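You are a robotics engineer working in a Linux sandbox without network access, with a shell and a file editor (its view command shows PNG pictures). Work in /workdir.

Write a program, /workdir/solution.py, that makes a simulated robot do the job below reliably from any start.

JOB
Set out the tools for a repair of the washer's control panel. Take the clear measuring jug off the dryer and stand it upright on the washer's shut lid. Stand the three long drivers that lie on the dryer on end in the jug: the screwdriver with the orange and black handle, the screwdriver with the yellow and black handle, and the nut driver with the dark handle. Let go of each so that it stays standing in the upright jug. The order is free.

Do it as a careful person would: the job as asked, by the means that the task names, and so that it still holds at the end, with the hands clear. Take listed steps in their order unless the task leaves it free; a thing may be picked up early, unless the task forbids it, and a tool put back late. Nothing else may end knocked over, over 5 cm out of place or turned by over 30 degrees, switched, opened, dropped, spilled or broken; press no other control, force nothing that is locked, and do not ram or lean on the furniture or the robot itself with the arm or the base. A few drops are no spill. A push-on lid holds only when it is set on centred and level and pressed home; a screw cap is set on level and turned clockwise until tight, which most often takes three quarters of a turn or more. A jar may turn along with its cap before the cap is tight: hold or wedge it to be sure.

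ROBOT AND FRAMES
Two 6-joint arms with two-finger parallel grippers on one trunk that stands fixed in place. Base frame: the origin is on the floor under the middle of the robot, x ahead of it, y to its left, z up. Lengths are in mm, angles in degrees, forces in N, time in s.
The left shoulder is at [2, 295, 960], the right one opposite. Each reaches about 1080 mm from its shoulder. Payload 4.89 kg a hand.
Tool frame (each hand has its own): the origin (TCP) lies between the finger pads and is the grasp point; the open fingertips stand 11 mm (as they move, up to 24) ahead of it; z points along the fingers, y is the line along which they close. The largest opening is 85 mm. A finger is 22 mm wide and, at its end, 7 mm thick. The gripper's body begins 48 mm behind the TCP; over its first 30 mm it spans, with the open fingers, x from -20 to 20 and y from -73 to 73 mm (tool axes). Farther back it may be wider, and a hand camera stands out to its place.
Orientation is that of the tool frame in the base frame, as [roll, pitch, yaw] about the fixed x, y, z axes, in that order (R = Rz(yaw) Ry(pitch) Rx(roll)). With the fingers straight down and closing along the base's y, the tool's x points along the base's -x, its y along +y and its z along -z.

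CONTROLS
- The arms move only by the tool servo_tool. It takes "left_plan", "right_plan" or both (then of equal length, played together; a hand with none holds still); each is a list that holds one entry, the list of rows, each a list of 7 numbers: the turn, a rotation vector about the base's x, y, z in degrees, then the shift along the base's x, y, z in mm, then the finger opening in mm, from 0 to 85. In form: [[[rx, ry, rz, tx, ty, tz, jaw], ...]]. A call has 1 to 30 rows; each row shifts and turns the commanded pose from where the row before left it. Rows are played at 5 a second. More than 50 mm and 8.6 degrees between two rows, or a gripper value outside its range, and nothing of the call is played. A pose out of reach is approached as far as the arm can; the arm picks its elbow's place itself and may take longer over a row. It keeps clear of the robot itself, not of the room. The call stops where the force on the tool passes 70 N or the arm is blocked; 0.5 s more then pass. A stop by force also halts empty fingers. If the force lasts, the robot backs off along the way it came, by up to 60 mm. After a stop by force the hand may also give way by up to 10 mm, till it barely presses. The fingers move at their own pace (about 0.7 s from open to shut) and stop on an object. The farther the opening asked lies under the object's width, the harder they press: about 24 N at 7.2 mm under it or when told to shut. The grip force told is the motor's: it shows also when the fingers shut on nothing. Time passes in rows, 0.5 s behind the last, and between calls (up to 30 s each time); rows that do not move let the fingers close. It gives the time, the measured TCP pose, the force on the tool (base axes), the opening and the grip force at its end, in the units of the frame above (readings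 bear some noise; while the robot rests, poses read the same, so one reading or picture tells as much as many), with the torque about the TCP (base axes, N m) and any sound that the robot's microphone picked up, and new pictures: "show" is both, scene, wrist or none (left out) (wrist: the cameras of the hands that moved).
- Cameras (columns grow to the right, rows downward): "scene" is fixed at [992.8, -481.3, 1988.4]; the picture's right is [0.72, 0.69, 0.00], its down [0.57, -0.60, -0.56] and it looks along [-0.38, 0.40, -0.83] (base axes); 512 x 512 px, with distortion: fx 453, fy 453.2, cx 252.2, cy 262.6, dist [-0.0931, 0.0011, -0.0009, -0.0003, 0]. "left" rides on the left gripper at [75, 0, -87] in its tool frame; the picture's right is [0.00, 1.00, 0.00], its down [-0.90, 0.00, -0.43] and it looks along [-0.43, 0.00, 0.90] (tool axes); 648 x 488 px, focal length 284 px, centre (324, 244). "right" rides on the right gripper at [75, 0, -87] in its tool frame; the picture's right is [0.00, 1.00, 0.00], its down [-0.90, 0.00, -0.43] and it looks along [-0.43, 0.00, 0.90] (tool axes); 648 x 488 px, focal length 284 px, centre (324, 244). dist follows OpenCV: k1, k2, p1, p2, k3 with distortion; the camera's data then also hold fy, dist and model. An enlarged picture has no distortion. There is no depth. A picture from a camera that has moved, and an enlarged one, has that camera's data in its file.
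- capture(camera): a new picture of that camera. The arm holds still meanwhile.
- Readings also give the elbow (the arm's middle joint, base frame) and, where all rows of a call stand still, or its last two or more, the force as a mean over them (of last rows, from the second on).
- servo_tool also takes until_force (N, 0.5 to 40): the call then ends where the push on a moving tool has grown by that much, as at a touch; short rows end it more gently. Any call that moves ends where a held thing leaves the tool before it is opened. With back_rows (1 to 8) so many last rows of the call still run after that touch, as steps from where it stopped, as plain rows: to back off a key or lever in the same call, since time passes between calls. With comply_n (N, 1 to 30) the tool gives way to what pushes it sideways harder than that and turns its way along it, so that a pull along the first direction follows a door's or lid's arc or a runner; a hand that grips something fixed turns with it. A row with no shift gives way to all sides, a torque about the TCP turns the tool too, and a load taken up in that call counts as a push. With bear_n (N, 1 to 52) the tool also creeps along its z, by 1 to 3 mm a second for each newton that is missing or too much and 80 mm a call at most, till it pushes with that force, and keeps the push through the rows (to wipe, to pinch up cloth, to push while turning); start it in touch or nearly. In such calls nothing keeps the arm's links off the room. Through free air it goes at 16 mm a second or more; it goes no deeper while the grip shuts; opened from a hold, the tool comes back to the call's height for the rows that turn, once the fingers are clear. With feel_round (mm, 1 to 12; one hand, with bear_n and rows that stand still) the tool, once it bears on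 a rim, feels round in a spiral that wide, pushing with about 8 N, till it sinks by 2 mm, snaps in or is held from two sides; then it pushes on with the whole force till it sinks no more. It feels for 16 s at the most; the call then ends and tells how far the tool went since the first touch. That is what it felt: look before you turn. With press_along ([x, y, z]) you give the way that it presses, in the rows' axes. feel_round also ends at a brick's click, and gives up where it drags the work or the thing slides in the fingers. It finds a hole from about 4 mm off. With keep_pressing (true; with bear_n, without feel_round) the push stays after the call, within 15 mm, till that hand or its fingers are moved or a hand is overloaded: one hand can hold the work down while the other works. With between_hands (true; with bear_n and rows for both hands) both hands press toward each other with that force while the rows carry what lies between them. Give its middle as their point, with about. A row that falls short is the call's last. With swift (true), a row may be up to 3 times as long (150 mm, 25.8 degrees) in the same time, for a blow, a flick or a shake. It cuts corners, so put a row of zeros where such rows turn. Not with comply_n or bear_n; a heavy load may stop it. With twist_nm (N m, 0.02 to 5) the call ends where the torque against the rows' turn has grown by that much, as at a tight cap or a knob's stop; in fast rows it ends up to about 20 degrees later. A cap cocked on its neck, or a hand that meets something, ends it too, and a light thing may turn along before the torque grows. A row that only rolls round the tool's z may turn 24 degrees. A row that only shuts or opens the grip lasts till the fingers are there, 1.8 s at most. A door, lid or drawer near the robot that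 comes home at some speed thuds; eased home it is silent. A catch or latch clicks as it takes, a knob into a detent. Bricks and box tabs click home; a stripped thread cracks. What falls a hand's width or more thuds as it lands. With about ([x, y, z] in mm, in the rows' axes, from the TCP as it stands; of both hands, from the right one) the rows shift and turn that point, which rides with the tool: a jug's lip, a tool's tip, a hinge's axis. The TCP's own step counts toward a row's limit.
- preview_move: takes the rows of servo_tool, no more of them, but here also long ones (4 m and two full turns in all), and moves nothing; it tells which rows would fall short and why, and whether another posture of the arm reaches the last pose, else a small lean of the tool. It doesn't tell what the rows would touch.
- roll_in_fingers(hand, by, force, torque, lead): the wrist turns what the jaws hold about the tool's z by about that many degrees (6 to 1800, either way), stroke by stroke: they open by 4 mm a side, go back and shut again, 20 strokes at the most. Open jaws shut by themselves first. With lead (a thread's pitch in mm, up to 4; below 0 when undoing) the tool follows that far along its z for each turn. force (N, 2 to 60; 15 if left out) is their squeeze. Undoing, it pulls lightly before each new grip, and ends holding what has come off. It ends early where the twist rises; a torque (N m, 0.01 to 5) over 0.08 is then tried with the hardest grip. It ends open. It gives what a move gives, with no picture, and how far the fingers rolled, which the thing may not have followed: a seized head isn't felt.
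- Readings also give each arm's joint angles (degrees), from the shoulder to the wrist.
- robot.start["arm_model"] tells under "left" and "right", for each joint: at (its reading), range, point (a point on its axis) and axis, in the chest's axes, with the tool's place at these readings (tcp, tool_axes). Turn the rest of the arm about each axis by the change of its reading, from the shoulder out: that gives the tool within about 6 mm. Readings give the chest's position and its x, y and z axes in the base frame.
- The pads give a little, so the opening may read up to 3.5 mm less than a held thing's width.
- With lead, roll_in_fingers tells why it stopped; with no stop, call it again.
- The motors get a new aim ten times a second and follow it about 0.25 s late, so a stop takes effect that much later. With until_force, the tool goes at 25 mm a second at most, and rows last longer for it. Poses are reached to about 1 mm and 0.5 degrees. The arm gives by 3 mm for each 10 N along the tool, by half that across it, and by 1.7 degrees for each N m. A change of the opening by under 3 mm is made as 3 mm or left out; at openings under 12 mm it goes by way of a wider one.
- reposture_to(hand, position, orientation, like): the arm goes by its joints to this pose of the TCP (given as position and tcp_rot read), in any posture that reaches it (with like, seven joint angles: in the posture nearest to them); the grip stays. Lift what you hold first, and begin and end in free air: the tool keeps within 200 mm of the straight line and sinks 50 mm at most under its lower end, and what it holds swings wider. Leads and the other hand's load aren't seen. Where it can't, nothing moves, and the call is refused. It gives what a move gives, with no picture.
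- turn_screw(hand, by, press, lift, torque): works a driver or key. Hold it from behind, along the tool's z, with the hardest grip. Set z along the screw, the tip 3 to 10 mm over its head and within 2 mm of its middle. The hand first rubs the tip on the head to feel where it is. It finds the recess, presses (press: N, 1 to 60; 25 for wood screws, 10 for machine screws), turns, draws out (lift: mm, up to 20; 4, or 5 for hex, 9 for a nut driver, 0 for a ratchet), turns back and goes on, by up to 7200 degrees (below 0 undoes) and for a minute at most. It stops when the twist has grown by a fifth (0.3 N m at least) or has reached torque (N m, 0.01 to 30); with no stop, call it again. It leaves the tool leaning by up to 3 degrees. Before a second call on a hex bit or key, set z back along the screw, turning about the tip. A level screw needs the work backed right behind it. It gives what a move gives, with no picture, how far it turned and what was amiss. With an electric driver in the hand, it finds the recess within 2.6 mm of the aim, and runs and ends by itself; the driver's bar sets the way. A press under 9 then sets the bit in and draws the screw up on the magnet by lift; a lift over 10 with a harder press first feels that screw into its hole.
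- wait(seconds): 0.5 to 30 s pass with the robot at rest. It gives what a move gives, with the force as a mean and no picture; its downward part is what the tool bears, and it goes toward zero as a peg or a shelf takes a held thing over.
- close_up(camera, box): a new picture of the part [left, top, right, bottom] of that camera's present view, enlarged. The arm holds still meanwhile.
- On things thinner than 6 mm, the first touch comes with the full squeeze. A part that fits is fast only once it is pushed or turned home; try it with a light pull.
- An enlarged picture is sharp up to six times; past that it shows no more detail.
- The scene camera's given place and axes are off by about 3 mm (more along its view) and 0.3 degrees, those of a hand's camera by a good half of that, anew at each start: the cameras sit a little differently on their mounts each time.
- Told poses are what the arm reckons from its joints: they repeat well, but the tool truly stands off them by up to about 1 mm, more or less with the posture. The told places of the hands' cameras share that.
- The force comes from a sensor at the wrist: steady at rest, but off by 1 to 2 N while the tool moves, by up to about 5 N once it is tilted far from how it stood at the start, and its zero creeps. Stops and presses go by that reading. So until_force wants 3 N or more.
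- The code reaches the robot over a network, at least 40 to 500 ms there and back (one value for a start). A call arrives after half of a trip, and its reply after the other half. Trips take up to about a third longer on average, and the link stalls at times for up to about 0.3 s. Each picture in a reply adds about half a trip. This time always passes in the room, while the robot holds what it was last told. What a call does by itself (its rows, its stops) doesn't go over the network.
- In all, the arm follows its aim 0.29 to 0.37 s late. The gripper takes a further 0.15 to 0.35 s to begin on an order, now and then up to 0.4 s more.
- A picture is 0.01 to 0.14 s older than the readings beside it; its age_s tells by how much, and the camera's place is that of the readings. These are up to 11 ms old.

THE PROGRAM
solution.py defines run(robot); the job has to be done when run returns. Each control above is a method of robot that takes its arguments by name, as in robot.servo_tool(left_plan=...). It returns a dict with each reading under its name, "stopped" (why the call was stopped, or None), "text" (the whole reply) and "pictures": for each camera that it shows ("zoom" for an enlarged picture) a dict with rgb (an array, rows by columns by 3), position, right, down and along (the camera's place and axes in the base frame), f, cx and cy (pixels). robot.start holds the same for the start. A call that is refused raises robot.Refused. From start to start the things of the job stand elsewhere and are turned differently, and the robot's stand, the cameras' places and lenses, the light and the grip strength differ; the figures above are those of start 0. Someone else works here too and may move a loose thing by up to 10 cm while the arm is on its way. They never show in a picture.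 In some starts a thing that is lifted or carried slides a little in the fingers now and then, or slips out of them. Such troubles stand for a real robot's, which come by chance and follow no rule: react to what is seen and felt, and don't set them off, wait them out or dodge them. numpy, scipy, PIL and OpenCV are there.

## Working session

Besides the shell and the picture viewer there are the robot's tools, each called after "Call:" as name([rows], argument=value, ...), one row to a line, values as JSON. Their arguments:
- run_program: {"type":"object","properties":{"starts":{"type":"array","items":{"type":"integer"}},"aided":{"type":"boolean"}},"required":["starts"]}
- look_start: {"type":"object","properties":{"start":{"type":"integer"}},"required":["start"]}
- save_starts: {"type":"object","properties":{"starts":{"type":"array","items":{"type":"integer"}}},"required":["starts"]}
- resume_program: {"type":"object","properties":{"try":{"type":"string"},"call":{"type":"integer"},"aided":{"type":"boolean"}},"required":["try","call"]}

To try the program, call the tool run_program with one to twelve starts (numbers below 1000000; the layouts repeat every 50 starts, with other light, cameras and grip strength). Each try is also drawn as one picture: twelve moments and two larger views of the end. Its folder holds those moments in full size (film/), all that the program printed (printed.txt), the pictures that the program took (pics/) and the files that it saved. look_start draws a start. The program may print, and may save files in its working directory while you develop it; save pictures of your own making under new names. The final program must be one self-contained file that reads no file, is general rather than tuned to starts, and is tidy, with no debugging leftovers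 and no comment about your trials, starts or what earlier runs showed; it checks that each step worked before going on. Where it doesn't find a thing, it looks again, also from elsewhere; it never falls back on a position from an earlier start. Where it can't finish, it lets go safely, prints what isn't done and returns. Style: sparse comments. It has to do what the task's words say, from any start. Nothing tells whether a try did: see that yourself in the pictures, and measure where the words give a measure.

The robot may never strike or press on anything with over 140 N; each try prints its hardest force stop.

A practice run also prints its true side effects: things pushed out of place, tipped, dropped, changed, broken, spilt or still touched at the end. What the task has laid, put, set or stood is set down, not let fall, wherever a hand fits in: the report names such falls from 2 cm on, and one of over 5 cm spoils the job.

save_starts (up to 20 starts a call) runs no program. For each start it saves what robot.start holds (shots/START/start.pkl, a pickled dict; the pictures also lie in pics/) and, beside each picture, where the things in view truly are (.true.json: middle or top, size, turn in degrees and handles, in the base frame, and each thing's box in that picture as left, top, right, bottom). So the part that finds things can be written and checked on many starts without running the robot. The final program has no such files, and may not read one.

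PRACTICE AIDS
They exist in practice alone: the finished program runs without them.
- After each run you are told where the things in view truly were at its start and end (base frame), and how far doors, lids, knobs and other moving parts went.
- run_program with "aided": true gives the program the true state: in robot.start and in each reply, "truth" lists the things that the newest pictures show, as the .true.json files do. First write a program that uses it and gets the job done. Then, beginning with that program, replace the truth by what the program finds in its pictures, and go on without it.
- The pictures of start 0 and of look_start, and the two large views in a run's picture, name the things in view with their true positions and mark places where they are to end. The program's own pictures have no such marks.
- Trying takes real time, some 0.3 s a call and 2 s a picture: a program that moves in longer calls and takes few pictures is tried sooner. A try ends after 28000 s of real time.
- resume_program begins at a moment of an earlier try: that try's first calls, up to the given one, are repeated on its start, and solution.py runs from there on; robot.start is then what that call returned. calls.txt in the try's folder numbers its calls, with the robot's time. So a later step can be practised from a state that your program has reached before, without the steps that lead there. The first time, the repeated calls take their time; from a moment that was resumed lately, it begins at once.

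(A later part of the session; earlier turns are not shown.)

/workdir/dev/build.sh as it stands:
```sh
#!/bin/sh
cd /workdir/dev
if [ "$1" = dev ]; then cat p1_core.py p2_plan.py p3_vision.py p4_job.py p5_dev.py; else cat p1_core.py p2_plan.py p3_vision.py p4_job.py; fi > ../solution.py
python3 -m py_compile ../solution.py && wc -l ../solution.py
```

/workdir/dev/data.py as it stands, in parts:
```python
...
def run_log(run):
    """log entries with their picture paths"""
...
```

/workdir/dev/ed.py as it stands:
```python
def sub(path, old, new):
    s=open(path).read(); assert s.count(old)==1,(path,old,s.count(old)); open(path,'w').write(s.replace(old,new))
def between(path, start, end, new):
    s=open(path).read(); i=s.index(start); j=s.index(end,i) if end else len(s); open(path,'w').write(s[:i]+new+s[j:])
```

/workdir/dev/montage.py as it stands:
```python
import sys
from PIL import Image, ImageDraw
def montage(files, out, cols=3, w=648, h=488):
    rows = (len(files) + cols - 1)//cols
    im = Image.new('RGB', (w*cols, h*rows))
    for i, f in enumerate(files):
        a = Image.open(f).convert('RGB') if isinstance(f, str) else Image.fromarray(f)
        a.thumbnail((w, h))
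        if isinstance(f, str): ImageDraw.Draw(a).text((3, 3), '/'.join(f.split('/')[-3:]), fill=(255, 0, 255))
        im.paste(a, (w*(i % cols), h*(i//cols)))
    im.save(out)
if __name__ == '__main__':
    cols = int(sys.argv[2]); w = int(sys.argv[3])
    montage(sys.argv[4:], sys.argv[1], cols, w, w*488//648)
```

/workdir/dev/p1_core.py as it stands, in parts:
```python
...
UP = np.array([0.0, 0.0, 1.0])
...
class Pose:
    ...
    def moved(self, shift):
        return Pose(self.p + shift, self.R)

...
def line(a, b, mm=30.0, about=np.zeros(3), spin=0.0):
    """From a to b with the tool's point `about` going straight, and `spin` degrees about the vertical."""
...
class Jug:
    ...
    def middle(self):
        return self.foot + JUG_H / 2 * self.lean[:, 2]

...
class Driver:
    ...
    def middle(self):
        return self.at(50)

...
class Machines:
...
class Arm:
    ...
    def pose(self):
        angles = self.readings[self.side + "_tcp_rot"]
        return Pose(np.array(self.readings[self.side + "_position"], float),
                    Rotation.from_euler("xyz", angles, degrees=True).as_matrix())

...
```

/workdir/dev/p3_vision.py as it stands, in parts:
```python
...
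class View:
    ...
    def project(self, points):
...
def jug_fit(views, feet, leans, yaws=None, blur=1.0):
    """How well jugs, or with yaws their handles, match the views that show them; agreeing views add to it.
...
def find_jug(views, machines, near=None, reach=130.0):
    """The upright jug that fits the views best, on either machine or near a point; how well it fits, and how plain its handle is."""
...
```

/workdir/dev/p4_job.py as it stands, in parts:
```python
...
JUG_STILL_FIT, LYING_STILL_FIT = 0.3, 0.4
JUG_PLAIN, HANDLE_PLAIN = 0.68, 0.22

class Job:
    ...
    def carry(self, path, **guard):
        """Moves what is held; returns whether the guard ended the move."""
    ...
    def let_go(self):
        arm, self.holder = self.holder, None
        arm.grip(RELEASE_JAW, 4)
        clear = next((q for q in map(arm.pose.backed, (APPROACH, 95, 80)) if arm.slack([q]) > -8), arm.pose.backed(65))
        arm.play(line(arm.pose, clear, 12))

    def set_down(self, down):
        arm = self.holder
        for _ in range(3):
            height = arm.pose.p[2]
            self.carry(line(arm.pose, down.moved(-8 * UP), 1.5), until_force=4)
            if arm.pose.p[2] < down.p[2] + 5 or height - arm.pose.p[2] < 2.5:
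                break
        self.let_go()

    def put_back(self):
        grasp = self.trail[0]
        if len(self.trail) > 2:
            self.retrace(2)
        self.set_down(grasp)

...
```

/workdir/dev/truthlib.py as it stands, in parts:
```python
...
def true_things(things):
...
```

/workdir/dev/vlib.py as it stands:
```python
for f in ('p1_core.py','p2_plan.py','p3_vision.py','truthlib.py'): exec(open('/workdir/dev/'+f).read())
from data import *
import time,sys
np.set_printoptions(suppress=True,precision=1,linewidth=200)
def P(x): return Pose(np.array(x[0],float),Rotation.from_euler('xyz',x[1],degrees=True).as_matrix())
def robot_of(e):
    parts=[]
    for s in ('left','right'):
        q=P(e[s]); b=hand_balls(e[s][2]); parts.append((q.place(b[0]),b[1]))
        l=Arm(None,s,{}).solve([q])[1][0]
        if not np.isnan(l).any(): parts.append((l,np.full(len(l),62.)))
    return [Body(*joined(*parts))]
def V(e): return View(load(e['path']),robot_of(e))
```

Call:
run_program(starts=[112,113,117,121,122,123,124,125,126,109], aided=true)

```text
start 112: the program ran to its end; ended at 138 s after 42 calls; force stops 0; side effects: none; picture: runs/015_start112/film.png
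truly, at the start (base frame, mm): measuring jug middle [902.0, -257.0, 1044.0], turned 153.0 degrees; washer lid middle [683.0, 349.0, 985.0], turned to -0.0 degrees (shut 0.0, open 104.0); cross screwdriver middle [540.0, -102.0, 987.0], turned 16.0 degrees; flat screwdriver middle [533.0, -310.0, 987.0], turned 143.0 degrees; nut driver middle [601.0, -553.0, 987.0], turned -117.0 degrees
truly, at the end (base frame, mm): measuring jug middle [617.0, 254.0, 1064.0], turned -178.0 degrees; washer lid middle [683.0, 349.0, 985.0], turned to -0.0 degrees (shut 0.0, open 104.0); cross screwdriver middle [540.0, -102.0, 987.0], turned 16.0 degrees; flat screwdriver middle [533.0, -310.0, 987.0], turned 143.0 degrees; nut driver middle [601.0, -553.0, 987.0], turned -117.0 degrees; washer start button middle [962.0, 110.0, 1056.0], slid to -0.0 (shut 0.0, open 5.0); washer cycle dial middle [958.0, 355.0, 1058.0], turned to 0.0 degrees (shut 0.0, open 250.0)
truly, parts that move: washer lid turns from 0 (shut) to 104 (open) degrees: -0 at the start, -0 to -0 on the way, -0 at the end; dryer wrinkle care dial turns from 0 (shut) to 60 (open) degrees: 0 at the start, 0 to 0 on the way, 0 at the end; dryer timer dial turns from 0 (shut) to 180 (open) degrees: -0 at the start, -0 to -0 on the way, -0 at the end; dryer heat dial turns from 0 (shut) to 120 (open) degrees: 0 at the start, 0 to 0 on the way, 0 at the end; dryer start button slides from 0 (shut) to 5 (open) mm: -0 at the start, -0 to -0 on the way, -0 at the end; washer start button slides from 0 (shut) to 5 (open) mm: -0 at the start, -0 to -0 on the way, -0 at the end; washer cycle dial turns from 0 (shut) to 250 (open) degrees: 0 at the start, 0 to 0 on the way, 0 at the end; washer temperature dial turns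 from 0 (shut) to 120 (open) degrees: 0 at the start, 0 to 0 on the way, 0 at the end
drop at -356.70823564234206 moving True
measuring jug: it slipped out of the fingers

start 113: the program ran to its end; ended at 117 s after 40 calls; force stops 0; side effects: none; picture: runs/015_start113/film.png
truly, at the start (base frame, mm): measuring jug middle [877.0, -219.0, 1044.0], turned -82.0 degrees; washer lid middle [733.0, 499.0, 985.0], turned to -0.0 degrees (shut 0.0, open 104.0); cross screwdriver middle [641.0, 47.0, 987.0], turned -167.0 degrees; flat screwdriver middle [652.0, -163.0, 987.0], turned -85.0 degrees; nut driver middle [585.0, -437.0, 987.0], turned -30.0 degrees
truly, at the end (base frame, mm): measuring jug middle [658.0, 318.0, 1064.0], turned -116.0 degrees; washer lid middle [733.0, 499.0, 985.0], turned to -0.0 degrees (shut 0.0, open 104.0); cross screwdriver middle [641.0, 51.0, 987.0], turned 174.0 degrees; flat screwdriver middle [652.0, -163.0, 987.0], turned -85.0 degrees; nut driver middle [585.0, -437.0, 987.0], turned -30.0 degrees
truly, parts that move: washer lid turns from 0 (shut) to 104 (open) degrees: -0 at the start, -0 to -0 on the way, -0 at the end; dryer timer dial turns from 0 (shut) to 180 (open) degrees: -0 at the start, -0 to -0 on the way, -0 at the end; dryer wrinkle care dial turns from 0 (shut) to 60 (open) degrees: 0 at the start, 0 to 0 on the way, 0 at the end; dryer start button slides from 0 (shut) to 5 (open) mm: -0 at the start, -0 to -0 on the way, -0 at the end; dryer heat dial turns from 0 (shut) to 120 (open) degrees: 0 at the start, 0 to 0 on the way, 0 at the end; washer start button slides from 0 (shut) to 5 (open) mm: -0 at the start, -0 to -0 on the way, -0 at the end; washer cycle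 dial turns from 0 (shut) to 250 (open) degrees: 0 at the start, 0 to 0 on the way, 0 at the end
drop at -312.0504170890378 moving False
measuring jug: it slipped out of the fingers

start 117: the program ran to its end; ended at 139 s after 47 calls; force stops 0; side effects: none; picture: runs/015_start117/film.png
truly, at the start (base frame, mm): measuring jug middle [937.0, -485.0, 1044.0], turned 92.0 degrees; washer lid middle [733.0, 399.0, 985.0], turned to -0.0 degrees (shut 0.0, open 104.0); cross screwdriver middle [826.0, -103.0, 987.0], turned -48.0 degrees; flat screwdriver middle [694.0, -359.0, 987.0], turned 79.0 degrees; nut driver middle [559.0, -426.0, 987.0], turned -111.0 degrees
truly, at the end (base frame, mm): measuring jug middle [652.0, 231.0, 1064.0], turned -164.0 degrees; washer lid middle [733.0, 399.0, 985.0], turned to -0.0 degrees (shut 0.0, open 104.0); cross screwdriver middle [826.0, -103.0, 987.0], turned -48.0 degrees; flat screwdriver middle [694.0, -359.0, 987.0], turned 79.0 degrees; nut driver middle [559.0, -426.0, 987.0], turned -111.0 degrees; washer start button middle [1012.0, 160.0, 1056.0], slid to -0.0 (shut 0.0, open 5.0)
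truly, parts that move: washer lid turns from 0 (shut) to 104 (open) degrees: -0 at the start, -0 to -0 on the way, -0 at the end; dryer start button slides from 0 (shut) to 5 (open) mm: -0 at the start, -0 to -0 on the way, -0 at the end; dryer timer dial turns from 0 (shut) to 180 (open) degrees: -0 at the start, -0 to -0 on the way, -0 at the end; dryer wrinkle care dial turns from 0 (shut) to 60 (open) degrees: 0 at the start, 0 to 0 on the way, 0 at the end; dryer heat dial turns from 0 (shut) to 120 (open) degrees: 0 at the start, 0 to 0 on the way, 0 at the end; cold supply valve turns from 0 (shut) to 270 (open) degrees: 270 at the start, 270 to 270 on the way, 270 at the end; washer start button slides from 0 (shut) to 5 (open) mm: -0 at the start, -0 to -0 on the way, -0 at the end; washer cycle dial turns from 0 (shut) to 250 (open) degrees: 0 at the start, 0 to 0 on the way, 0 at the end
drop at -378.1380346142344 moving True
measuring jug: it slipped out of the fingers

start 121: the program ran to its end; ended at 126 s after 45 calls; force stops 0; side effects: none; picture: runs/015_start121/film.png
truly, at the start (base frame, mm): measuring jug middle [836.0, -395.0, 1044.0], turned -13.0 degrees; washer lid middle [683.0, 299.0, 985.0], turned to -0.0 degrees (shut 0.0, open 104.0); cross screwdriver middle [862.0, -191.0, 987.0], turned 33.0 degrees; flat screwdriver middle [571.0, -324.0, 987.0], turned 117.0 degrees; nut driver middle [555.0, -570.0, 987.0], turned -7.0 degrees
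truly, at the end (base frame, mm): measuring jug middle [676.0, 239.0, 1064.0], turned -2.0 degrees; washer lid middle [683.0, 299.0, 985.0], turned to -0.0 degrees (shut 0.0, open 104.0); cross screwdriver middle [862.0, -191.0, 987.0], turned 33.0 degrees; flat screwdriver middle [571.0, -324.0, 987.0], turned 117.0 degrees; nut driver middle [555.0, -570.0, 987.0], turned -7.0 degrees; washer start button middle [962.0, 60.0, 1056.0], slid to -0.0 (shut 0.0, open 5.0); washer cycle dial middle [958.0, 305.0, 1058.0], turned to 0.0 degrees (shut 0.0, open 250.0)
truly, parts that move: washer lid turns from 0 (shut) to 104 (open) degrees: -0 at the start, -0 to -0 on the way, -0 at the end; dryer timer dial turns from 0 (shut) to 180 (open) degrees: -0 at the start, -0 to -0 on the way, -0 at the end; dryer wrinkle care dial turns from 0 (shut) to 60 (open) degrees: 0 at the start, 0 to 0 on the way, 0 at the end; dryer start button slides from 0 (shut) to 5 (open) mm: -0 at the start, -0 to -0 on the way, -0 at the end; dryer heat dial turns from 0 (shut) to 120 (open) degrees: 0 at the start, 0 to 0 on the way, 0 at the end; washer start button slides from 0 (shut) to 5 (open) mm: -0 at the start, -0 to -0 on the way, -0 at the end; washer cycle dial turns from 0 (shut) to 250 (open) degrees: 0 at the start, 0 to 0 on the way, 0 at the end; washer temperature dial turns from 0 (shut) to 120 (open) degrees: 0 at the start, 0 to 0 on the way, 0 at the end
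drop at -301.1529775468382 moving False
measuring jug: it slipped out of the fingers

start 122: the program ran to its end; ended at 93 s after 51 calls; force stops 0; side effects: none; picture: runs/015_start122/film.png
truly, at the start (base frame, mm): measuring jug middle [869.0, -122.0, 1044.0], turned 69.0 degrees; washer lid middle [683.0, 349.0, 985.0], turned to -0.0 degrees (shut 0.0, open 104.0); cross screwdriver middle [864.0, -307.0, 987.0], turned 16.0 degrees; flat screwdriver middle [668.0, -431.0, 987.0], turned -2.0 degrees; nut driver middle [538.0, -192.0, 987.0], turned 28.0 degrees
truly, at the end (base frame, mm): measuring jug middle [637.0, 268.0, 1064.0], turned 93.0 degrees; washer lid middle [683.0, 349.0, 985.0], turned to -0.0 degrees (shut 0.0, open 104.0); cross screwdriver middle [864.0, -307.0, 987.0], turned 16.0 degrees; flat screwdriver middle [668.0, -431.0, 987.0], turned -2.0 degrees; nut driver middle [538.0, -192.0, 987.0], turned 28.0 degrees; washer cycle dial middle [958.0, 355.0, 1058.0], turned to 0.0 degrees (shut 0.0, open 250.0); washer start button middle [962.0, 110.0, 1056.0], slid to -0.0 (shut 0.0, open 5.0)
truly, parts that move: washer lid turns from 0 (shut) to 104 (open) degrees: -0 at the start, -0 to -0 on the way, -0 at the end; dryer heat dial turns from 0 (shut) to 120 (open) degrees: 0 at the start, 0 to 0 on the way, 0 at the end; dryer wrinkle care dial turns from 0 (shut) to 60 (open) degrees: 0 at the start, 0 to 0 on the way, 0 at the end; washer start button slides from 0 (shut) to 5 (open) mm: -0 at the start, -0 to -0 on the way, -0 at the end; dryer timer dial turns from 0 (shut) to 180 (open) degrees: -0 at the start, -0 to -0 on the way, -0 at the end; dryer start button slides from 0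 (shut) to 5 (open) mm: -0 at the start, -0 to -0 on the way, -0 at the end; washer cycle dial turns from 0 (shut) to 250 (open) degrees: 0 at the start, 0 to 0 on the way, 0 at the end; washer temperature dial turns from 0 (shut) to 120 (open) degrees: 0 at the start, 0 to 0 on the way, 0 at the end
measuring jug: it is not where it was
drop at -355.43338389565974 moving True
measuring jug: it slipped out of the fingers

start 123: the program ran to its end; ended at 150 s after 54 calls; force stops 0; side effects: none; picture: runs/015_start123/film.png
truly, at the start (base frame, mm): measuring jug middle [896.0, -261.0, 1044.0], turned -178.0 degrees; washer lid middle [683.0, 349.0, 985.0], turned to -0.0 degrees (shut 0.0, open 104.0); cross screwdriver middle [718.0, -118.0, 987.0], turned -79.0 degrees; flat screwdriver middle [599.0, -267.0, 987.0], turned -174.0 degrees; nut driver middle [563.0, -459.0, 987.0], turned -85.0 degrees
truly, at the end (base frame, mm): measuring jug middle [669.0, 255.0, 1064.0], turned 8.0 degrees; washer lid middle [683.0, 349.0, 985.0], turned to -0.0 degrees (shut 0.0, open 104.0); cross screwdriver middle [717.0, -118.0, 987.0], turned -86.0 degrees; flat screwdriver middle [599.0, -267.0, 987.0], turned -174.0 degrees; nut driver middle [563.0, -459.0, 987.0], turned -85.0 degrees; washer start button middle [962.0, 110.0, 1056.0], slid to -0.0 (shut 0.0, open 5.0); washer cycle dial middle [958.0, 355.0, 1058.0], turned to 0.0 degrees (shut 0.0, open 250.0)
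truly, parts that move: washer lid turns from 0 (shut) to 104 (open) degrees: -0 at the start, -0 to -0 on the way, -0 at the end; dryer wrinkle care dial turns from 0 (shut) to 60 (open) degrees: 0 at the start, 0 to 0 on the way, 0 at the end; dryer heat dial turns from 0 (shut) to 120 (open) degrees: 0 at the start, 0 to 0 on the way, 0 at the end; dryer timer dial turns from 0 (shut) to 180 (open) degrees: -0 at the start, -0 to -0 on the way, -0 at the end; dryer start button slides from 0 (shut) to 5 (open) mm: -0 at the start, -0 to -0 on the way, -0 at the end; washer start button slides from 0 (shut) to 5 (open) mm: -0 at the start, -0 to -0 on the way, -0 at the end; washer cycle dial turns from 0 (shut) to 250 (open) degrees: 0 at the start, 0 to 0 on the way, 0 at the end; washer temperature dial turns from 0 (shut) to 120 (open) degrees: 0 at the start, 0 to 0 on the way, 0 at the end
drop at -305.6701423097874 moving False
measuring jug: it slipped out of the fingers

start 124: the program ran to its end; ended at 124 s after 44 calls; force stops 0; side effects: none; picture: runs/015_start124/film.png
truly, at the start (base frame, mm): measuring jug middle [871.0, -421.0, 1044.0], turned 84.0 degrees; washer lid middle [683.0, 349.0, 985.0], turned to -0.0 degrees (shut 0.0, open 104.0); cross screwdriver middle [867.0, -178.0, 987.0], turned -151.0 degrees; flat screwdriver middle [659.0, -407.0, 987.0], turned 158.0 degrees; nut driver middle [571.0, -638.0, 987.0], turned -53.0 degrees
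truly, at the end (base frame, mm): measuring jug middle [662.0, 256.0, 1064.0], turned 18.0 degrees; washer lid middle [683.0, 349.0, 985.0], turned to -0.0 degrees (shut 0.0, open 104.0); cross screwdriver middle [867.0, -178.0, 987.0], turned -151.0 degrees; flat screwdriver middle [659.0, -407.0, 987.0], turned 158.0 degrees; nut driver middle [571.0, -638.0, 987.0], turned -53.0 degrees; washer start button middle [962.0, 110.0, 1056.0], slid to -0.0 (shut 0.0, open 5.0); washer cycle dial middle [958.0, 355.0, 1058.0], turned to -0.0 degrees (shut 0.0, open 250.0)
truly, parts that move: washer lid turns from 0 (shut) to 104 (open) degrees: -0 at the start, -0 to -0 on the way, -0 at the end; dryer timer dial turns from 0 (shut) to 180 (open) degrees: -0 at the start, -0 to -0 on the way, -0 at the end; dryer start button slides from 0 (shut) to 5 (open) mm: -0 at the start, -0 to -0 on the way, -0 at the end; dryer wrinkle care dial turns from 0 (shut) to 60 (open) degrees: 0 at the start, 0 to 0 on the way, 0 at the end; dryer heat dial turns from 0 (shut) to 120 (open) degrees: 0 at the start, 0 to 0 on the way, 0 at the end; washer start button slides from 0 (shut) to 5 (open) mm: -0 at the start, -0 to -0 on the way, -0 at the end; washer cycle dial turns from 0 (shut) to 250 (open) degrees: -0 at the start, -0 to -0 on the way, -0 at the end; washer temperature dial turns from 0 (shut) to 120 (open) degrees: 0 at the start, 0 to 0 on the way, 0 at the end
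drop at -358.2654889669183 moving True
measuring jug: it slipped out of the fingers

start 125: the program ran to its end; ended at 129 s after 44 calls; force stops 0; side effects: none; picture: runs/015_start125/film.png
truly, at the start (base frame, mm): measuring jug middle [867.0, -150.0, 1044.0], turned -65.0 degrees; washer lid middle [683.0, 349.0, 985.0], turned to -0.0 degrees (shut 0.0, open 104.0); cross screwdriver middle [807.0, -340.0, 987.0], turned -19.0 degrees; flat screwdriver middle [712.0, -148.0, 987.0], turned -106.0 degrees; nut driver middle [552.0, -191.0, 987.0], turned 93.0 degrees
truly, at the end (base frame, mm): measuring jug middle [631.0, 232.0, 1064.0], turned -98.0 degrees; washer lid middle [683.0, 349.0, 985.0], turned to -0.0 degrees (shut 0.0, open 104.0); cross screwdriver middle [807.0, -340.0, 987.0], turned -19.0 degrees; flat screwdriver middle [712.0, -148.0, 987.0], turned -106.0 degrees; nut driver middle [552.0, -191.0, 987.0], turned 93.0 degrees; washer start button middle [962.0, 110.0, 1056.0], slid to -0.0 (shut 0.0, open 5.0); washer cycle dial middle [958.0, 355.0, 1058.0], turned to 0.0 degrees (shut 0.0, open 250.0)
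truly, parts that move: washer lid turns from 0 (shut) to 104 (open) degrees: -0 at the start, -0 to -0 on the way, -0 at the end; dryer heat dial turns from 0 (shut) to 120 (open) degrees: 0 at the start, 0 to 0 on the way, 0 at the end; dryer wrinkle care dial turns from 0 (shut) to 60 (open) degrees: 0 at the start, 0 to 0 on the way, 0 at the end; washer start button slides from 0 (shut) to 5 (open) mm: -0 at the start, -0 to -0 on the way, -0 at the end; dryer timer dial turns from 0 (shut) to 180 (open) degrees: -0 at the start, -0 to -0 on the way, -0 at the end; washer cycle dial turns from 0 (shut) to 250 (open) degrees: 0 at the start, 0 to 0 on the way, 0 at the end
drop at -319.5017556891497 moving False
measuring jug: it slipped out of the fingers

start 126: the program ran to its end; ended at 159 s after 57 calls; force stops 0; side effects: none; picture: runs/015_start126/film.png
truly, at the start (base frame, mm): measuring jug middle [939.0, -207.0, 1044.0], turned 82.0 degrees; washer lid middle [733.0, 299.0, 985.0], turned to -0.0 degrees (shut 0.0, open 104.0); cross screwdriver middle [646.0, -190.0, 987.0], turned -178.0 degrees; flat screwdriver middle [796.0, -580.0, 987.0], turned 2.0 degrees; nut driver middle [599.0, -477.0, 987.0], turned 106.0 degrees
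truly, at the end (base frame, mm): measuring jug middle [686.0, 214.0, 1064.0], turned 90.0 degrees; washer lid middle [733.0, 299.0, 985.0], turned to -0.0 degrees (shut 0.0, open 104.0); cross screwdriver middle [646.0, -190.0, 987.0], turned -178.0 degrees; flat screwdriver middle [796.0, -580.0, 987.0], turned 2.0 degrees; nut driver middle [599.0, -477.0, 987.0], turned 106.0 degrees; washer cycle dial middle [1008.0, 305.0, 1058.0], turned to 0.0 degrees (shut 0.0, open 250.0); washer start button middle [1012.0, 60.0, 1056.0], slid to -0.0 (shut 0.0, open 5.0)
truly, parts that move: washer lid turns from 0 (shut) to 104 (open) degrees: -0 at the start, -0 to -0 on the way, -0 at the end; dryer heat dial turns from 0 (shut) to 120 (open) degrees: 0 at the start, 0 to 0 on the way, 0 at the end; dryer wrinkle care dial turns from 0 (shut) to 60 (open) degrees: 0 at the start, 0 to 0 on the way, 0 at the end; dryer timer dial turns from 0 (shut) to 180 (open) degrees: -0 at the start, -0 to -0 on the way, -0 at the end; washer start button slides from 0 (shut) to 5 (open) mm: -0 at the start, -0 to -0 on the way, -0 at the end; dryer start button slides from 0 (shut) to 5 (open) mm: -0 at the start, -0 to -0 on the way, -0 at the end; washer cycle dial turns from 0 (shut) to 250 (open) degrees: 0 at the start, 0 to 0 on the way, 0 at the end
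measuring jug: it is not where it was
drop at -383.1639201162655 moving True
measuring jug: it slipped out of the fingers

start 109: the program ran to its end; ended at 134 s after 46 calls; force stops 0; side effects: none; picture: runs/015_start109/film.png
truly, at the start (base frame, mm): measuring jug middle [891.0, -115.0, 1044.0], turned 143.0 degrees; washer lid middle [683.0, 349.0, 985.0], turned to -0.0 degrees (shut 0.0, open 104.0); cross screwdriver middle [707.0, -355.0, 987.0], turned 178.0 degrees; flat screwdriver middle [704.0, -130.0, 987.0], turned -113.0 degrees; nut driver middle [500.0, -250.0, 987.0], turned 98.0 degrees
truly, at the end (base frame, mm): measuring jug middle [636.0, 232.0, 1064.0], turned -94.0 degrees; washer lid middle [683.0, 349.0, 985.0], turned to -0.0 degrees (shut 0.0, open 104.0); cross screwdriver middle [707.0, -355.0, 987.0], turned 178.0 degrees; flat screwdriver middle [704.0, -130.0, 987.0], turned -113.0 degrees; nut driver middle [500.0, -250.0, 987.0], turned 98.0 degrees; washer start button middle [962.0, 110.0, 1056.0], slid to -0.0 (shut 0.0, open 5.0); washer cycle dial middle [958.0, 355.0, 1058.0], turned to 0.0 degrees (shut 0.0, open 250.0)
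truly, parts that move: washer lid turns from 0 (shut) to 104 (open) degrees: -0 at the start, -0 to -0 on the way, -0 at the end; dryer heat dial turns from 0 (shut) to 120 (open) degrees: 0 at the start, 0 to 0 on the way, 0 at the end; dryer wrinkle care dial turns from 0 (shut) to 60 (open) degrees: 0 at the start, 0 to 0 on the way, 0 at the end; washer start button slides from 0 (shut) to 5 (open) mm: -0 at the start, -0 to -0 on the way, -0 at the end; dryer timer dial turns from 0 (shut) to 180 (open) degrees: -0 at the start, -0 to -0 on the way, -0 at the end; dryer start button slides from 0 (shut) to 5 (open) mm: -0 at the start, -0 to -0 on the way, -0 at the end; washer cycle dial turns from 0 (shut) to 250 (open) degrees: 0 at the start, 0 to 0 on the way, 0 at the end
drop at -315.2353751395418 moving False
measuring jug: it slipped out of the fingers
```

```bash
cd /workdir/runs; for r in 015_*; do echo "== $r"; grep -E "find_fallen|plan_righting|pick\[|until_force': [48]|grip 0" $r/notes.txt | cut -c1-170 | sed 's/stopped in row.*/STOP/; s/^ *//; s/ F \[.*\] None \[\]//'; done | grep -v "until_force': 8} left \[ *-\?[01]\." | head -100; cut -c1-170 015_start126/notes.txt | grep -E "view|find_jug" | sed 's/ orange:.*//' | grep -v see_dr | head -24
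```

```text
== 015_start109
19 pick[right, <jug [ 909. -124.  972.] 144>, <pose [ 871. -165. 1101.]>, 26.00]
grip 0 -> 6.5
find_fallen -> [<jug [801.  21. 980.] 168 axis [  1. -73.  68.]>, 0.78, 0.25] (34.4s)
plan_righting -> [<pose [ 808.  -35. 1109.]>, [18 ..<pose [ 580.  249. 1147.]>], <pose [ 580.  249. 1121.]>] (0.2s)
103 pick[right, <jug [801.  21. 980.] 168 axis [  1. -73.  68.]>, <pose [ 808.  -35. 1109.]>, 56.00]
grip 0 -> 6.0
play right 23 {'until_force': 4} left [ 0.3 -0.3 -4.8] w 5.5 F [-0.7, -0.1, 1.5] STOP
== 015_start112
13 pick[right, <jug [ 919. -260.  972.] 153>, <pose [ 888. -307. 1101.]>, 26.00]
grip 0 -> 5.6
find_fallen -> [<jug [711. -51. 995.] 153 axis [-0. 85. 52.]>, 1.10, 0.76] (33.5s)
plan_righting -> [<pose [ 718.   30. 1109.]>, [15 ..<pose [ 667.  207. 1146.]>], <pose [ 667.  207. 1120.]>] (0.1s)
108 pick[right, <jug [711. -51. 995.] 153 axis [-0. 85. 52.]>, <pose [ 718.   30. 1109.]>, 56.00]
grip 0 -> 6.4
play right 24 {'until_force': 4} left [  0.6   0.1 -33.9] w 5.2 F [-0.8, 1.0, 1.0] STOP
== 015_start113
10 pick[right, <jug [ 877. -202.  972.] -84>, <pose [ 821. -201. 1100.]>, 26.00]
grip 0 -> 7.2
find_fallen -> [<jug [779. 163. 975.] -117 axis [  1. -33.  95.]>, 0.88, 0.63] (29.3s)
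plan_righting -> [<pose [ 727.  138. 1103.]>, [10 ..<pose [ 612.  354. 1146.]>], <pose [ 612.  354. 1120.]>] (0.2s)
90 pick[right, <jug [779. 163. 975.] -117 axis [  1. -33.  95.]>, <pose [ 727.  138. 1103.]>, 56.00]
grip 0 -> 6.8
play right 23 {'until_force': 4} left [ -0.1  -0.6 -12.2] w 6.5 F [0.2, 1.1, 1.1] STOP
== 015_start117
19 pick[right, <jug [ 942. -501.  972.] 90>, <pose [ 887. -508. 1101.]>, 26.00]
grip 0 -> 5.6
find_fallen -> [<jug [669.  -1. 987.] 168 axis [ 2. 74. 67.]>, 0.90, 0.26] (35.3s)
plan_righting -> [<pose [ 667.   58. 1114.]>, [15 ..<pose [ 684.  183. 1146.]>], <pose [ 684.  183. 1120.]>] (0.1s)
108 pick[right, <jug [669.  -1. 987.] 168 axis [ 2. 74. 67.]>, <pose [ 667.   58. 1114.]>, 56.00]
grip 0 -> 6.4
play right 23 {'until_force': 4} left [ -0.3  -0.2 -13.6] w 5.6 F [0.5, -0.4, 0.4] STOP
play right 10 {'until_force': 4} left [ -0.2   0.  -13.5] w 5.6 F [0.3, -0.5, 0.6] STOP
== 015_start121
16 pick[right, <jug [ 825. -390.  972.] -14>, <pose [ 815. -445. 1101.]>, 26.00]
grip 0 -> 5.6
find_fallen -> [<jug [679.  10. 988.] 10 axis [ -4. -30.  95.]>, 1.03, 0.96] (34.1s)
plan_righting -> [<pose [ 688.  -80. 1096.]>, [8 ..<pose [ 668.  179. 1147.]>], <pose [ 668.  179. 1121.]>] (0.2s)
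101 pick[right, <jug [679.  10. 988.] 10 axis [ -4. -30.  95.]>, <pose [ 688.  -80. 1096.]>, 56.00]
grip 0 -> 5.2
play right 24 {'until_force': 4} left [  0.7   0.1 -31.6] w 3.2 F [0.8, 0.6, 0.0] STOP
play right 22 {'until_force': 4} left [  0.7   0.3 -31.6] w 3.2 F [1.0, 0.8, -0.5] STOP
== 015_start122
16 pick[right, <jug [ 863. -134.  972.] 70>, <pose [ 812. -112. 1101.]>, 26.00]
play right 16 {'until_force': 8} left [  5.7   7.4 -36.6] w 50.5 F [-0.3, -0.5, 2.2] STOP
38 pick[right, <jug [ 767. -155.  972.] 70>, <pose [ 716. -134. 1101.]>, 26.00]
grip 0 -> 5.5
64 pick[right, <jug [741. -31. 972.] 66>, <pose [ 692.   -5. 1101.]>, 26.00]
grip 0 -> 5.2
play right 23 {'until_force': 4} left [ 0.1 -0.2 -8.5] w 4.9 F [0.0, -0.6, 0.4] STOP
== 015_start123
14 pick[right, <jug [ 920. -258.  972.] -177>, <pose [ 910. -203. 1101.]>, 26.00]
grip 0 -> 6.5
find_fallen -> [<jug [ 782.   -0. 1026.] 129 axis [  -7. -100.    5.]>, 1.08, 0.04] (35.1s)
plan_righting -> [<pose [ 738. -124. 1075.]>, [31 ..<pose [ 683.  203. 1146.]>], <pose [ 683.  203. 1120.]>] (0.2s)
114 pick[right, <jug [ 782.   -0. 1026.] -162 axis [  -7. -100.    5.]>, <pose [ 738. -124. 1075.]>, 56.00]
grip 0 -> 6.5
play right 23 {'until_force': 4} left [  0.2   0.3 -14.2] w 6.0 F [0.7, 1.7, -0.5] STOP
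play right 10 {'until_force': 4} left [  0.2   0.6 -14.1] w 6.0 F [0.8, 1.8, -0.3] STOP
== 015_start124
14 pick[right, <jug [ 864. -437.  972.] 82>, <pose [ 809. -427. 1101.]>, 26.00]
grip 0 -> 6.0
find_fallen -> [<jug [672. -37. 972.] 66 axis [-1. 26. 96.]>, 1.06, 0.98] (33.6s)
plan_righting -> [<pose [ 716.  -34. 1106.]>, [10 ..<pose [ 652.  195. 1147.]>], <pose [ 652.  195. 1121.]>] (0.2s)
98 pick[right, <jug [672. -37. 972.] 66 axis [-1. 26. 96.]>, <pose [ 716.  -34. 1106.]>, 56.00]
grip 0 -> 4.8
play right 23 {'until_force': 4} left [  0.6   0.2 -11. ] w 4.1 F [0.6, 0.6, 0.7] STOP
== 015_start125
15 pick[right, <jug [ 862. -139.  972.] -66>, <pose [ 813. -165. 1101.]>, 26.00]
grip 0 -> 5.6
find_fallen -> [<jug [779.  15. 975.] -70 axis [  2. -35.  94.]>, 0.88, 0.38] (33.6s)
plan_righting -> [<pose [ 731.  -52. 1088.]>, [12 ..<pose [ 576.  249. 1147.]>], <pose [ 576.  249. 1121.]>] (0.2s)
100 pick[right, <jug [779.  15. 975.] -70 axis [  2. -35.  94.]>, <pose [ 731.  -52. 1088.]>, 56.00]
grip 0 -> 5.6
play right 23 {'until_force': 4} left [-0.   0.  -8.5] w 5.6 F [0.0, -1.0, 1.1] STOP
== 015_start126
19 pick[right, <jug [ 942. -221.  972.] 86>, <pose [ 886. -215. 1100.]>, 26.00]
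41 pick[right, <jug [ 959. -280.  972.] 82>, <pose [ 904. -270. 1100.]>, 26.00]
grip 0 -> 7.2
find_fallen -> [<jug [791. -90. 972.] 76 axis [-1. 29. 96.]>, 1.14, 1.15] (33.1s)
plan_righting -> [<pose [ 737.  -37. 1091.]>, [10 ..<pose [ 628.  205. 1147.]>], <pose [ 628.  205. 1121.]>] (0.2s)
129 pick[right, <jug [791. -90. 972.] 76 axis [-1. 29. 96.]>, <pose [ 737.  -37. 1091.]>, 56.00]
grip 0 -> 5.3
play right 23 {'until_force': 4} left [ 0.6 -0.1 -7.6] w 5.3 F [-0.4, 0.6, 1.1] STOP
  view0 left survey jug:[939, -207, 1044]/82/0
  view1 right survey jug:[939, -207, 1044]/82/0
    view2 right search jug:[939, -207, 1044]/82/0
      find_jug -> [<jug [ 942. -218.  972.] -16>, 0.66, 0.27] (0.2s)
    view3 left search jug:[939, -207, 1044]/82/0
      find_jug -> [<jug [ 942. -221.  972.] -14>, 1.07, 0.09] (0.4s)
    view4 right search jug:[939, -207, 1044]/82/0
    view5 right sight jug:[939, -207, 1044]/82/0
      find_jug -> [<jug [ 937. -217.  972.] 82>, 0.85, 0.35] (0.1s)
    view6 right sight jug:[959, -265, 1044]/79/0
      find_jug -> [<jug [ 958. -266.  972.] 76>, 0.27, 0.26] (0.1s)
    view7 right sight jug:[959, -265, 1044]/80/0
      find_jug -> [<jug [ 955. -276.  972.] 152>, 0.68, 0.04] (0.1s)
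    view8 right search jug:[959, -265, 1044]/80/0
      find_jug -> [<jug [ 959. -280.  972.] -20>, 0.88, 0.11] (0.2s)
    view9 right search jug:[959, -265, 1044]/80/0
    view10 right sight jug:[959, -265, 1044]/80/0
      find_jug -> [<jug [ 956. -276.  972.] 80>, 0.86, 0.03] (0.1s)
    view11 right sight jug:[959, -265, 1044]/80/0
      find_jug -> [<jug [ 956. -276.  972.] -2>, 0.51, 0.09] (0.1s)
    view12 right search jug:[792, -56, 1037]/75/16
      find_jug -> [<jug [791. -81. 972.] 84>, 0.62, 0.15] (0.2s)
    view13 left search jug:[792, -56, 1037]/75/16
      find_jug -> [<jug [789. -73. 972.] 80>, 0.57, 0.15] (0.4s)
```

View /workdir/runs/015_start124/film.png

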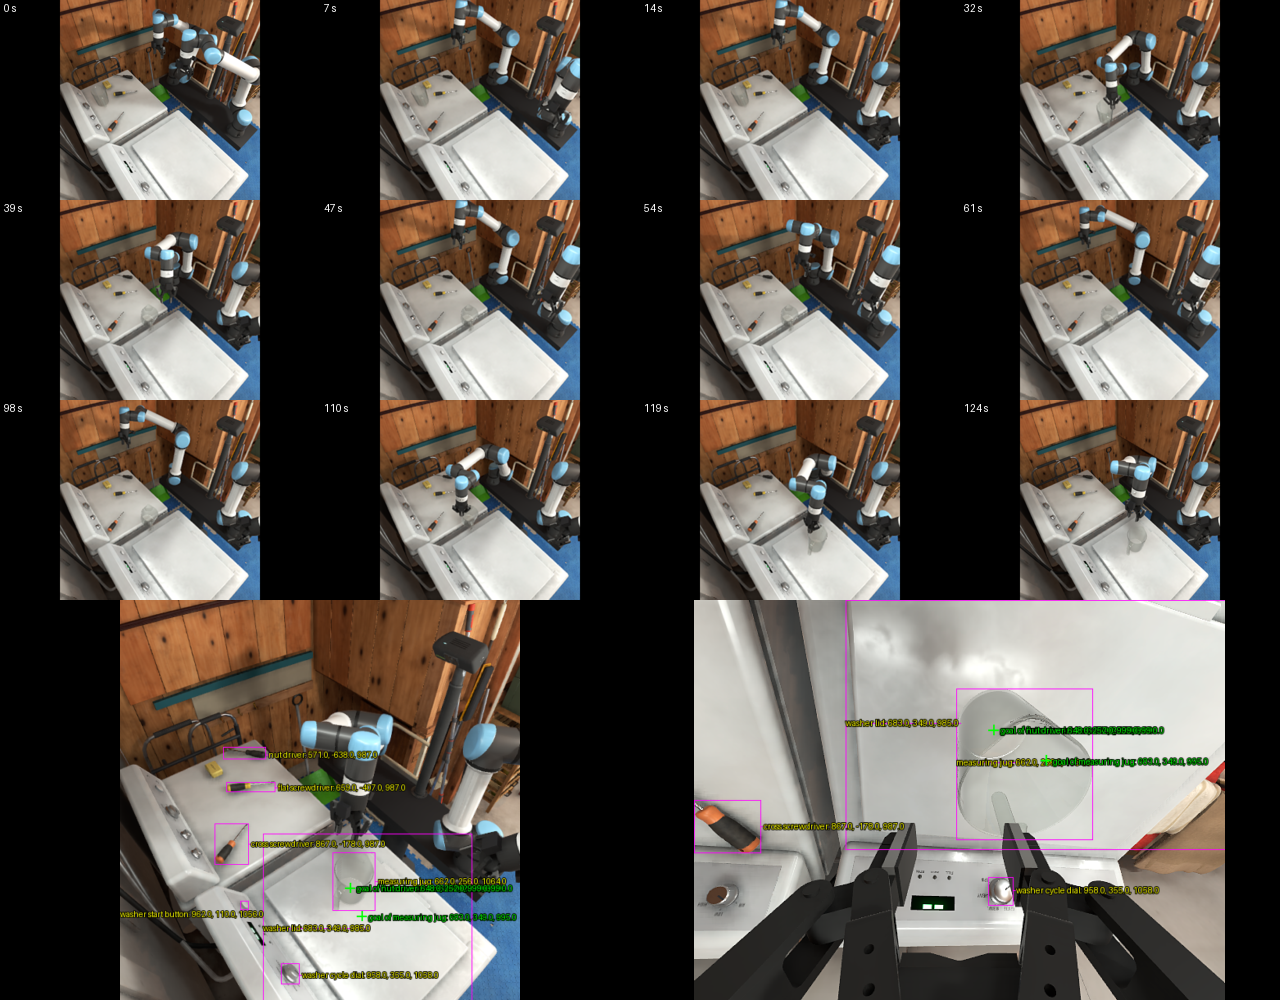

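```bash
cd /workdir/dev; cat > t29.py <<'E'
from vlib import *
from montage import montage
ims=[]
for run,ns in (('015_start126',(2,3,4,8,9,10)),):
    L=run_log('../runs/'+run)
    for n in ns:
        e=L[n]; v=V(e); J=true_things(e['truth'])['jug']
        c=v.project(J.middle[None])[0].astype(int); im=np.pad(v.rgb.astype(np.uint8),((120,120),(120,120),(0,0)))
        ims.append(cv2.resize(im[c[1]+30:c[1]+210,c[0]+0:c[0]+240],None,fx=2,fy=2,interpolation=cv2.INTER_CUBIC))
        F=find_jug([v],Machines(np.array(e['lid'])),J.foot,10)[0]
        ys=np.array([J.yaw-6,J.yaw-3,J.yaw,J.yaw+3,J.yaw+6,-20,-18,-16,-14]); print(run,n,F.foot-J.foot,np.round(100*jug_fit([v],np.tile(F.foot,(9,1)),np.eye(3)[None],ys)))
montage(ims,'/tmp/m.png',3,480,360)
E
python3 t29.py
```

```text
015_start126 2 [5.1 2.8 0. ] [  0.  -5.  -1. -10. -18.  14.  31.  41.  31.]
015_start126 3 [ 4.4 -0.7  0. ] [30. 50. 57. 48. 10. 13. 24. 36. 41.]
015_start126 4 [2.3 2.1 0. ] [-21.   5.  48.  14.   2. -12.  -9.  -4. -13.]
015_start126 8 [ 2.1 -0.9  0. ] [-13.   0.   1.   1.   0.  32.  35.  17.   8.]
015_start126 9 [3.1 1.1 0. ] [-13.  -2.  42.  60.   1. -18. -13.   2. -12.]
015_start126 10 [-0.6  2.9  0. ] [ -2.  -7.  24.  -6. -28.  -5.  -6. -17. -13.]
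```

View /tmp/m.png

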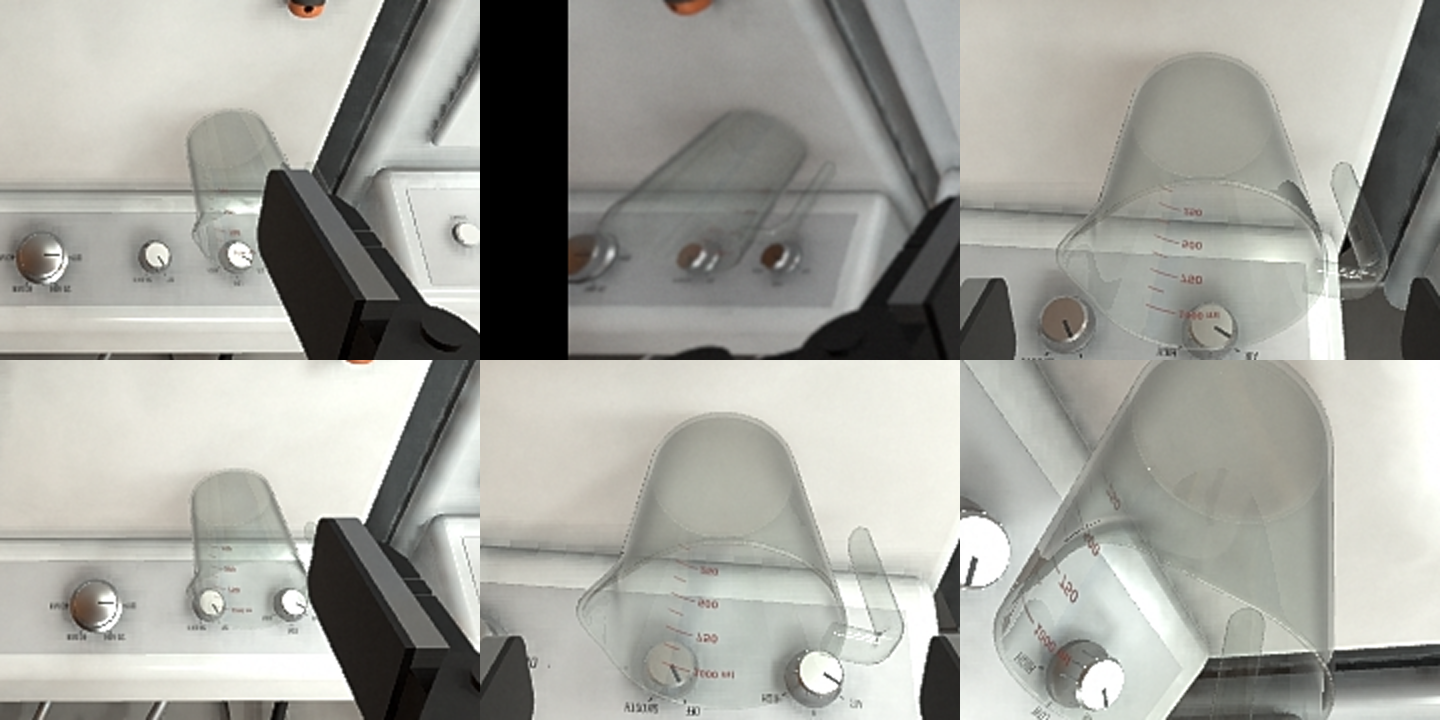

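```bash
cd /workdir/dev; python3 - <<'E'
from ed import *
sub('p4_job.py','JUG_PLAIN, HANDLE_PLAIN = 0.68, 0.22','JUG_PLAIN, HANDLE_PLAIN = 0.68, 0.35')
between('p4_job.py','    def set_down(self, down):','    def put_back(self):','''    def set_down(self, down):
        """Lowers what is held until it touches at the height expected, or twice at another."""
        arm, touched = self.holder, np.inf
        for _ in range(4):
            self.carry(line(arm.pose, down.moved(-8 * UP), 1.5), until_force=4)
            if arm.pose.p[2] < down.p[2] + 5 or touched - arm.pose.p[2] < 2.5:
                break
            touched = arm.pose.p[2]
        self.let_go()

''')
E
./build.sh dev
```

```text
1624 ../solution.py
```

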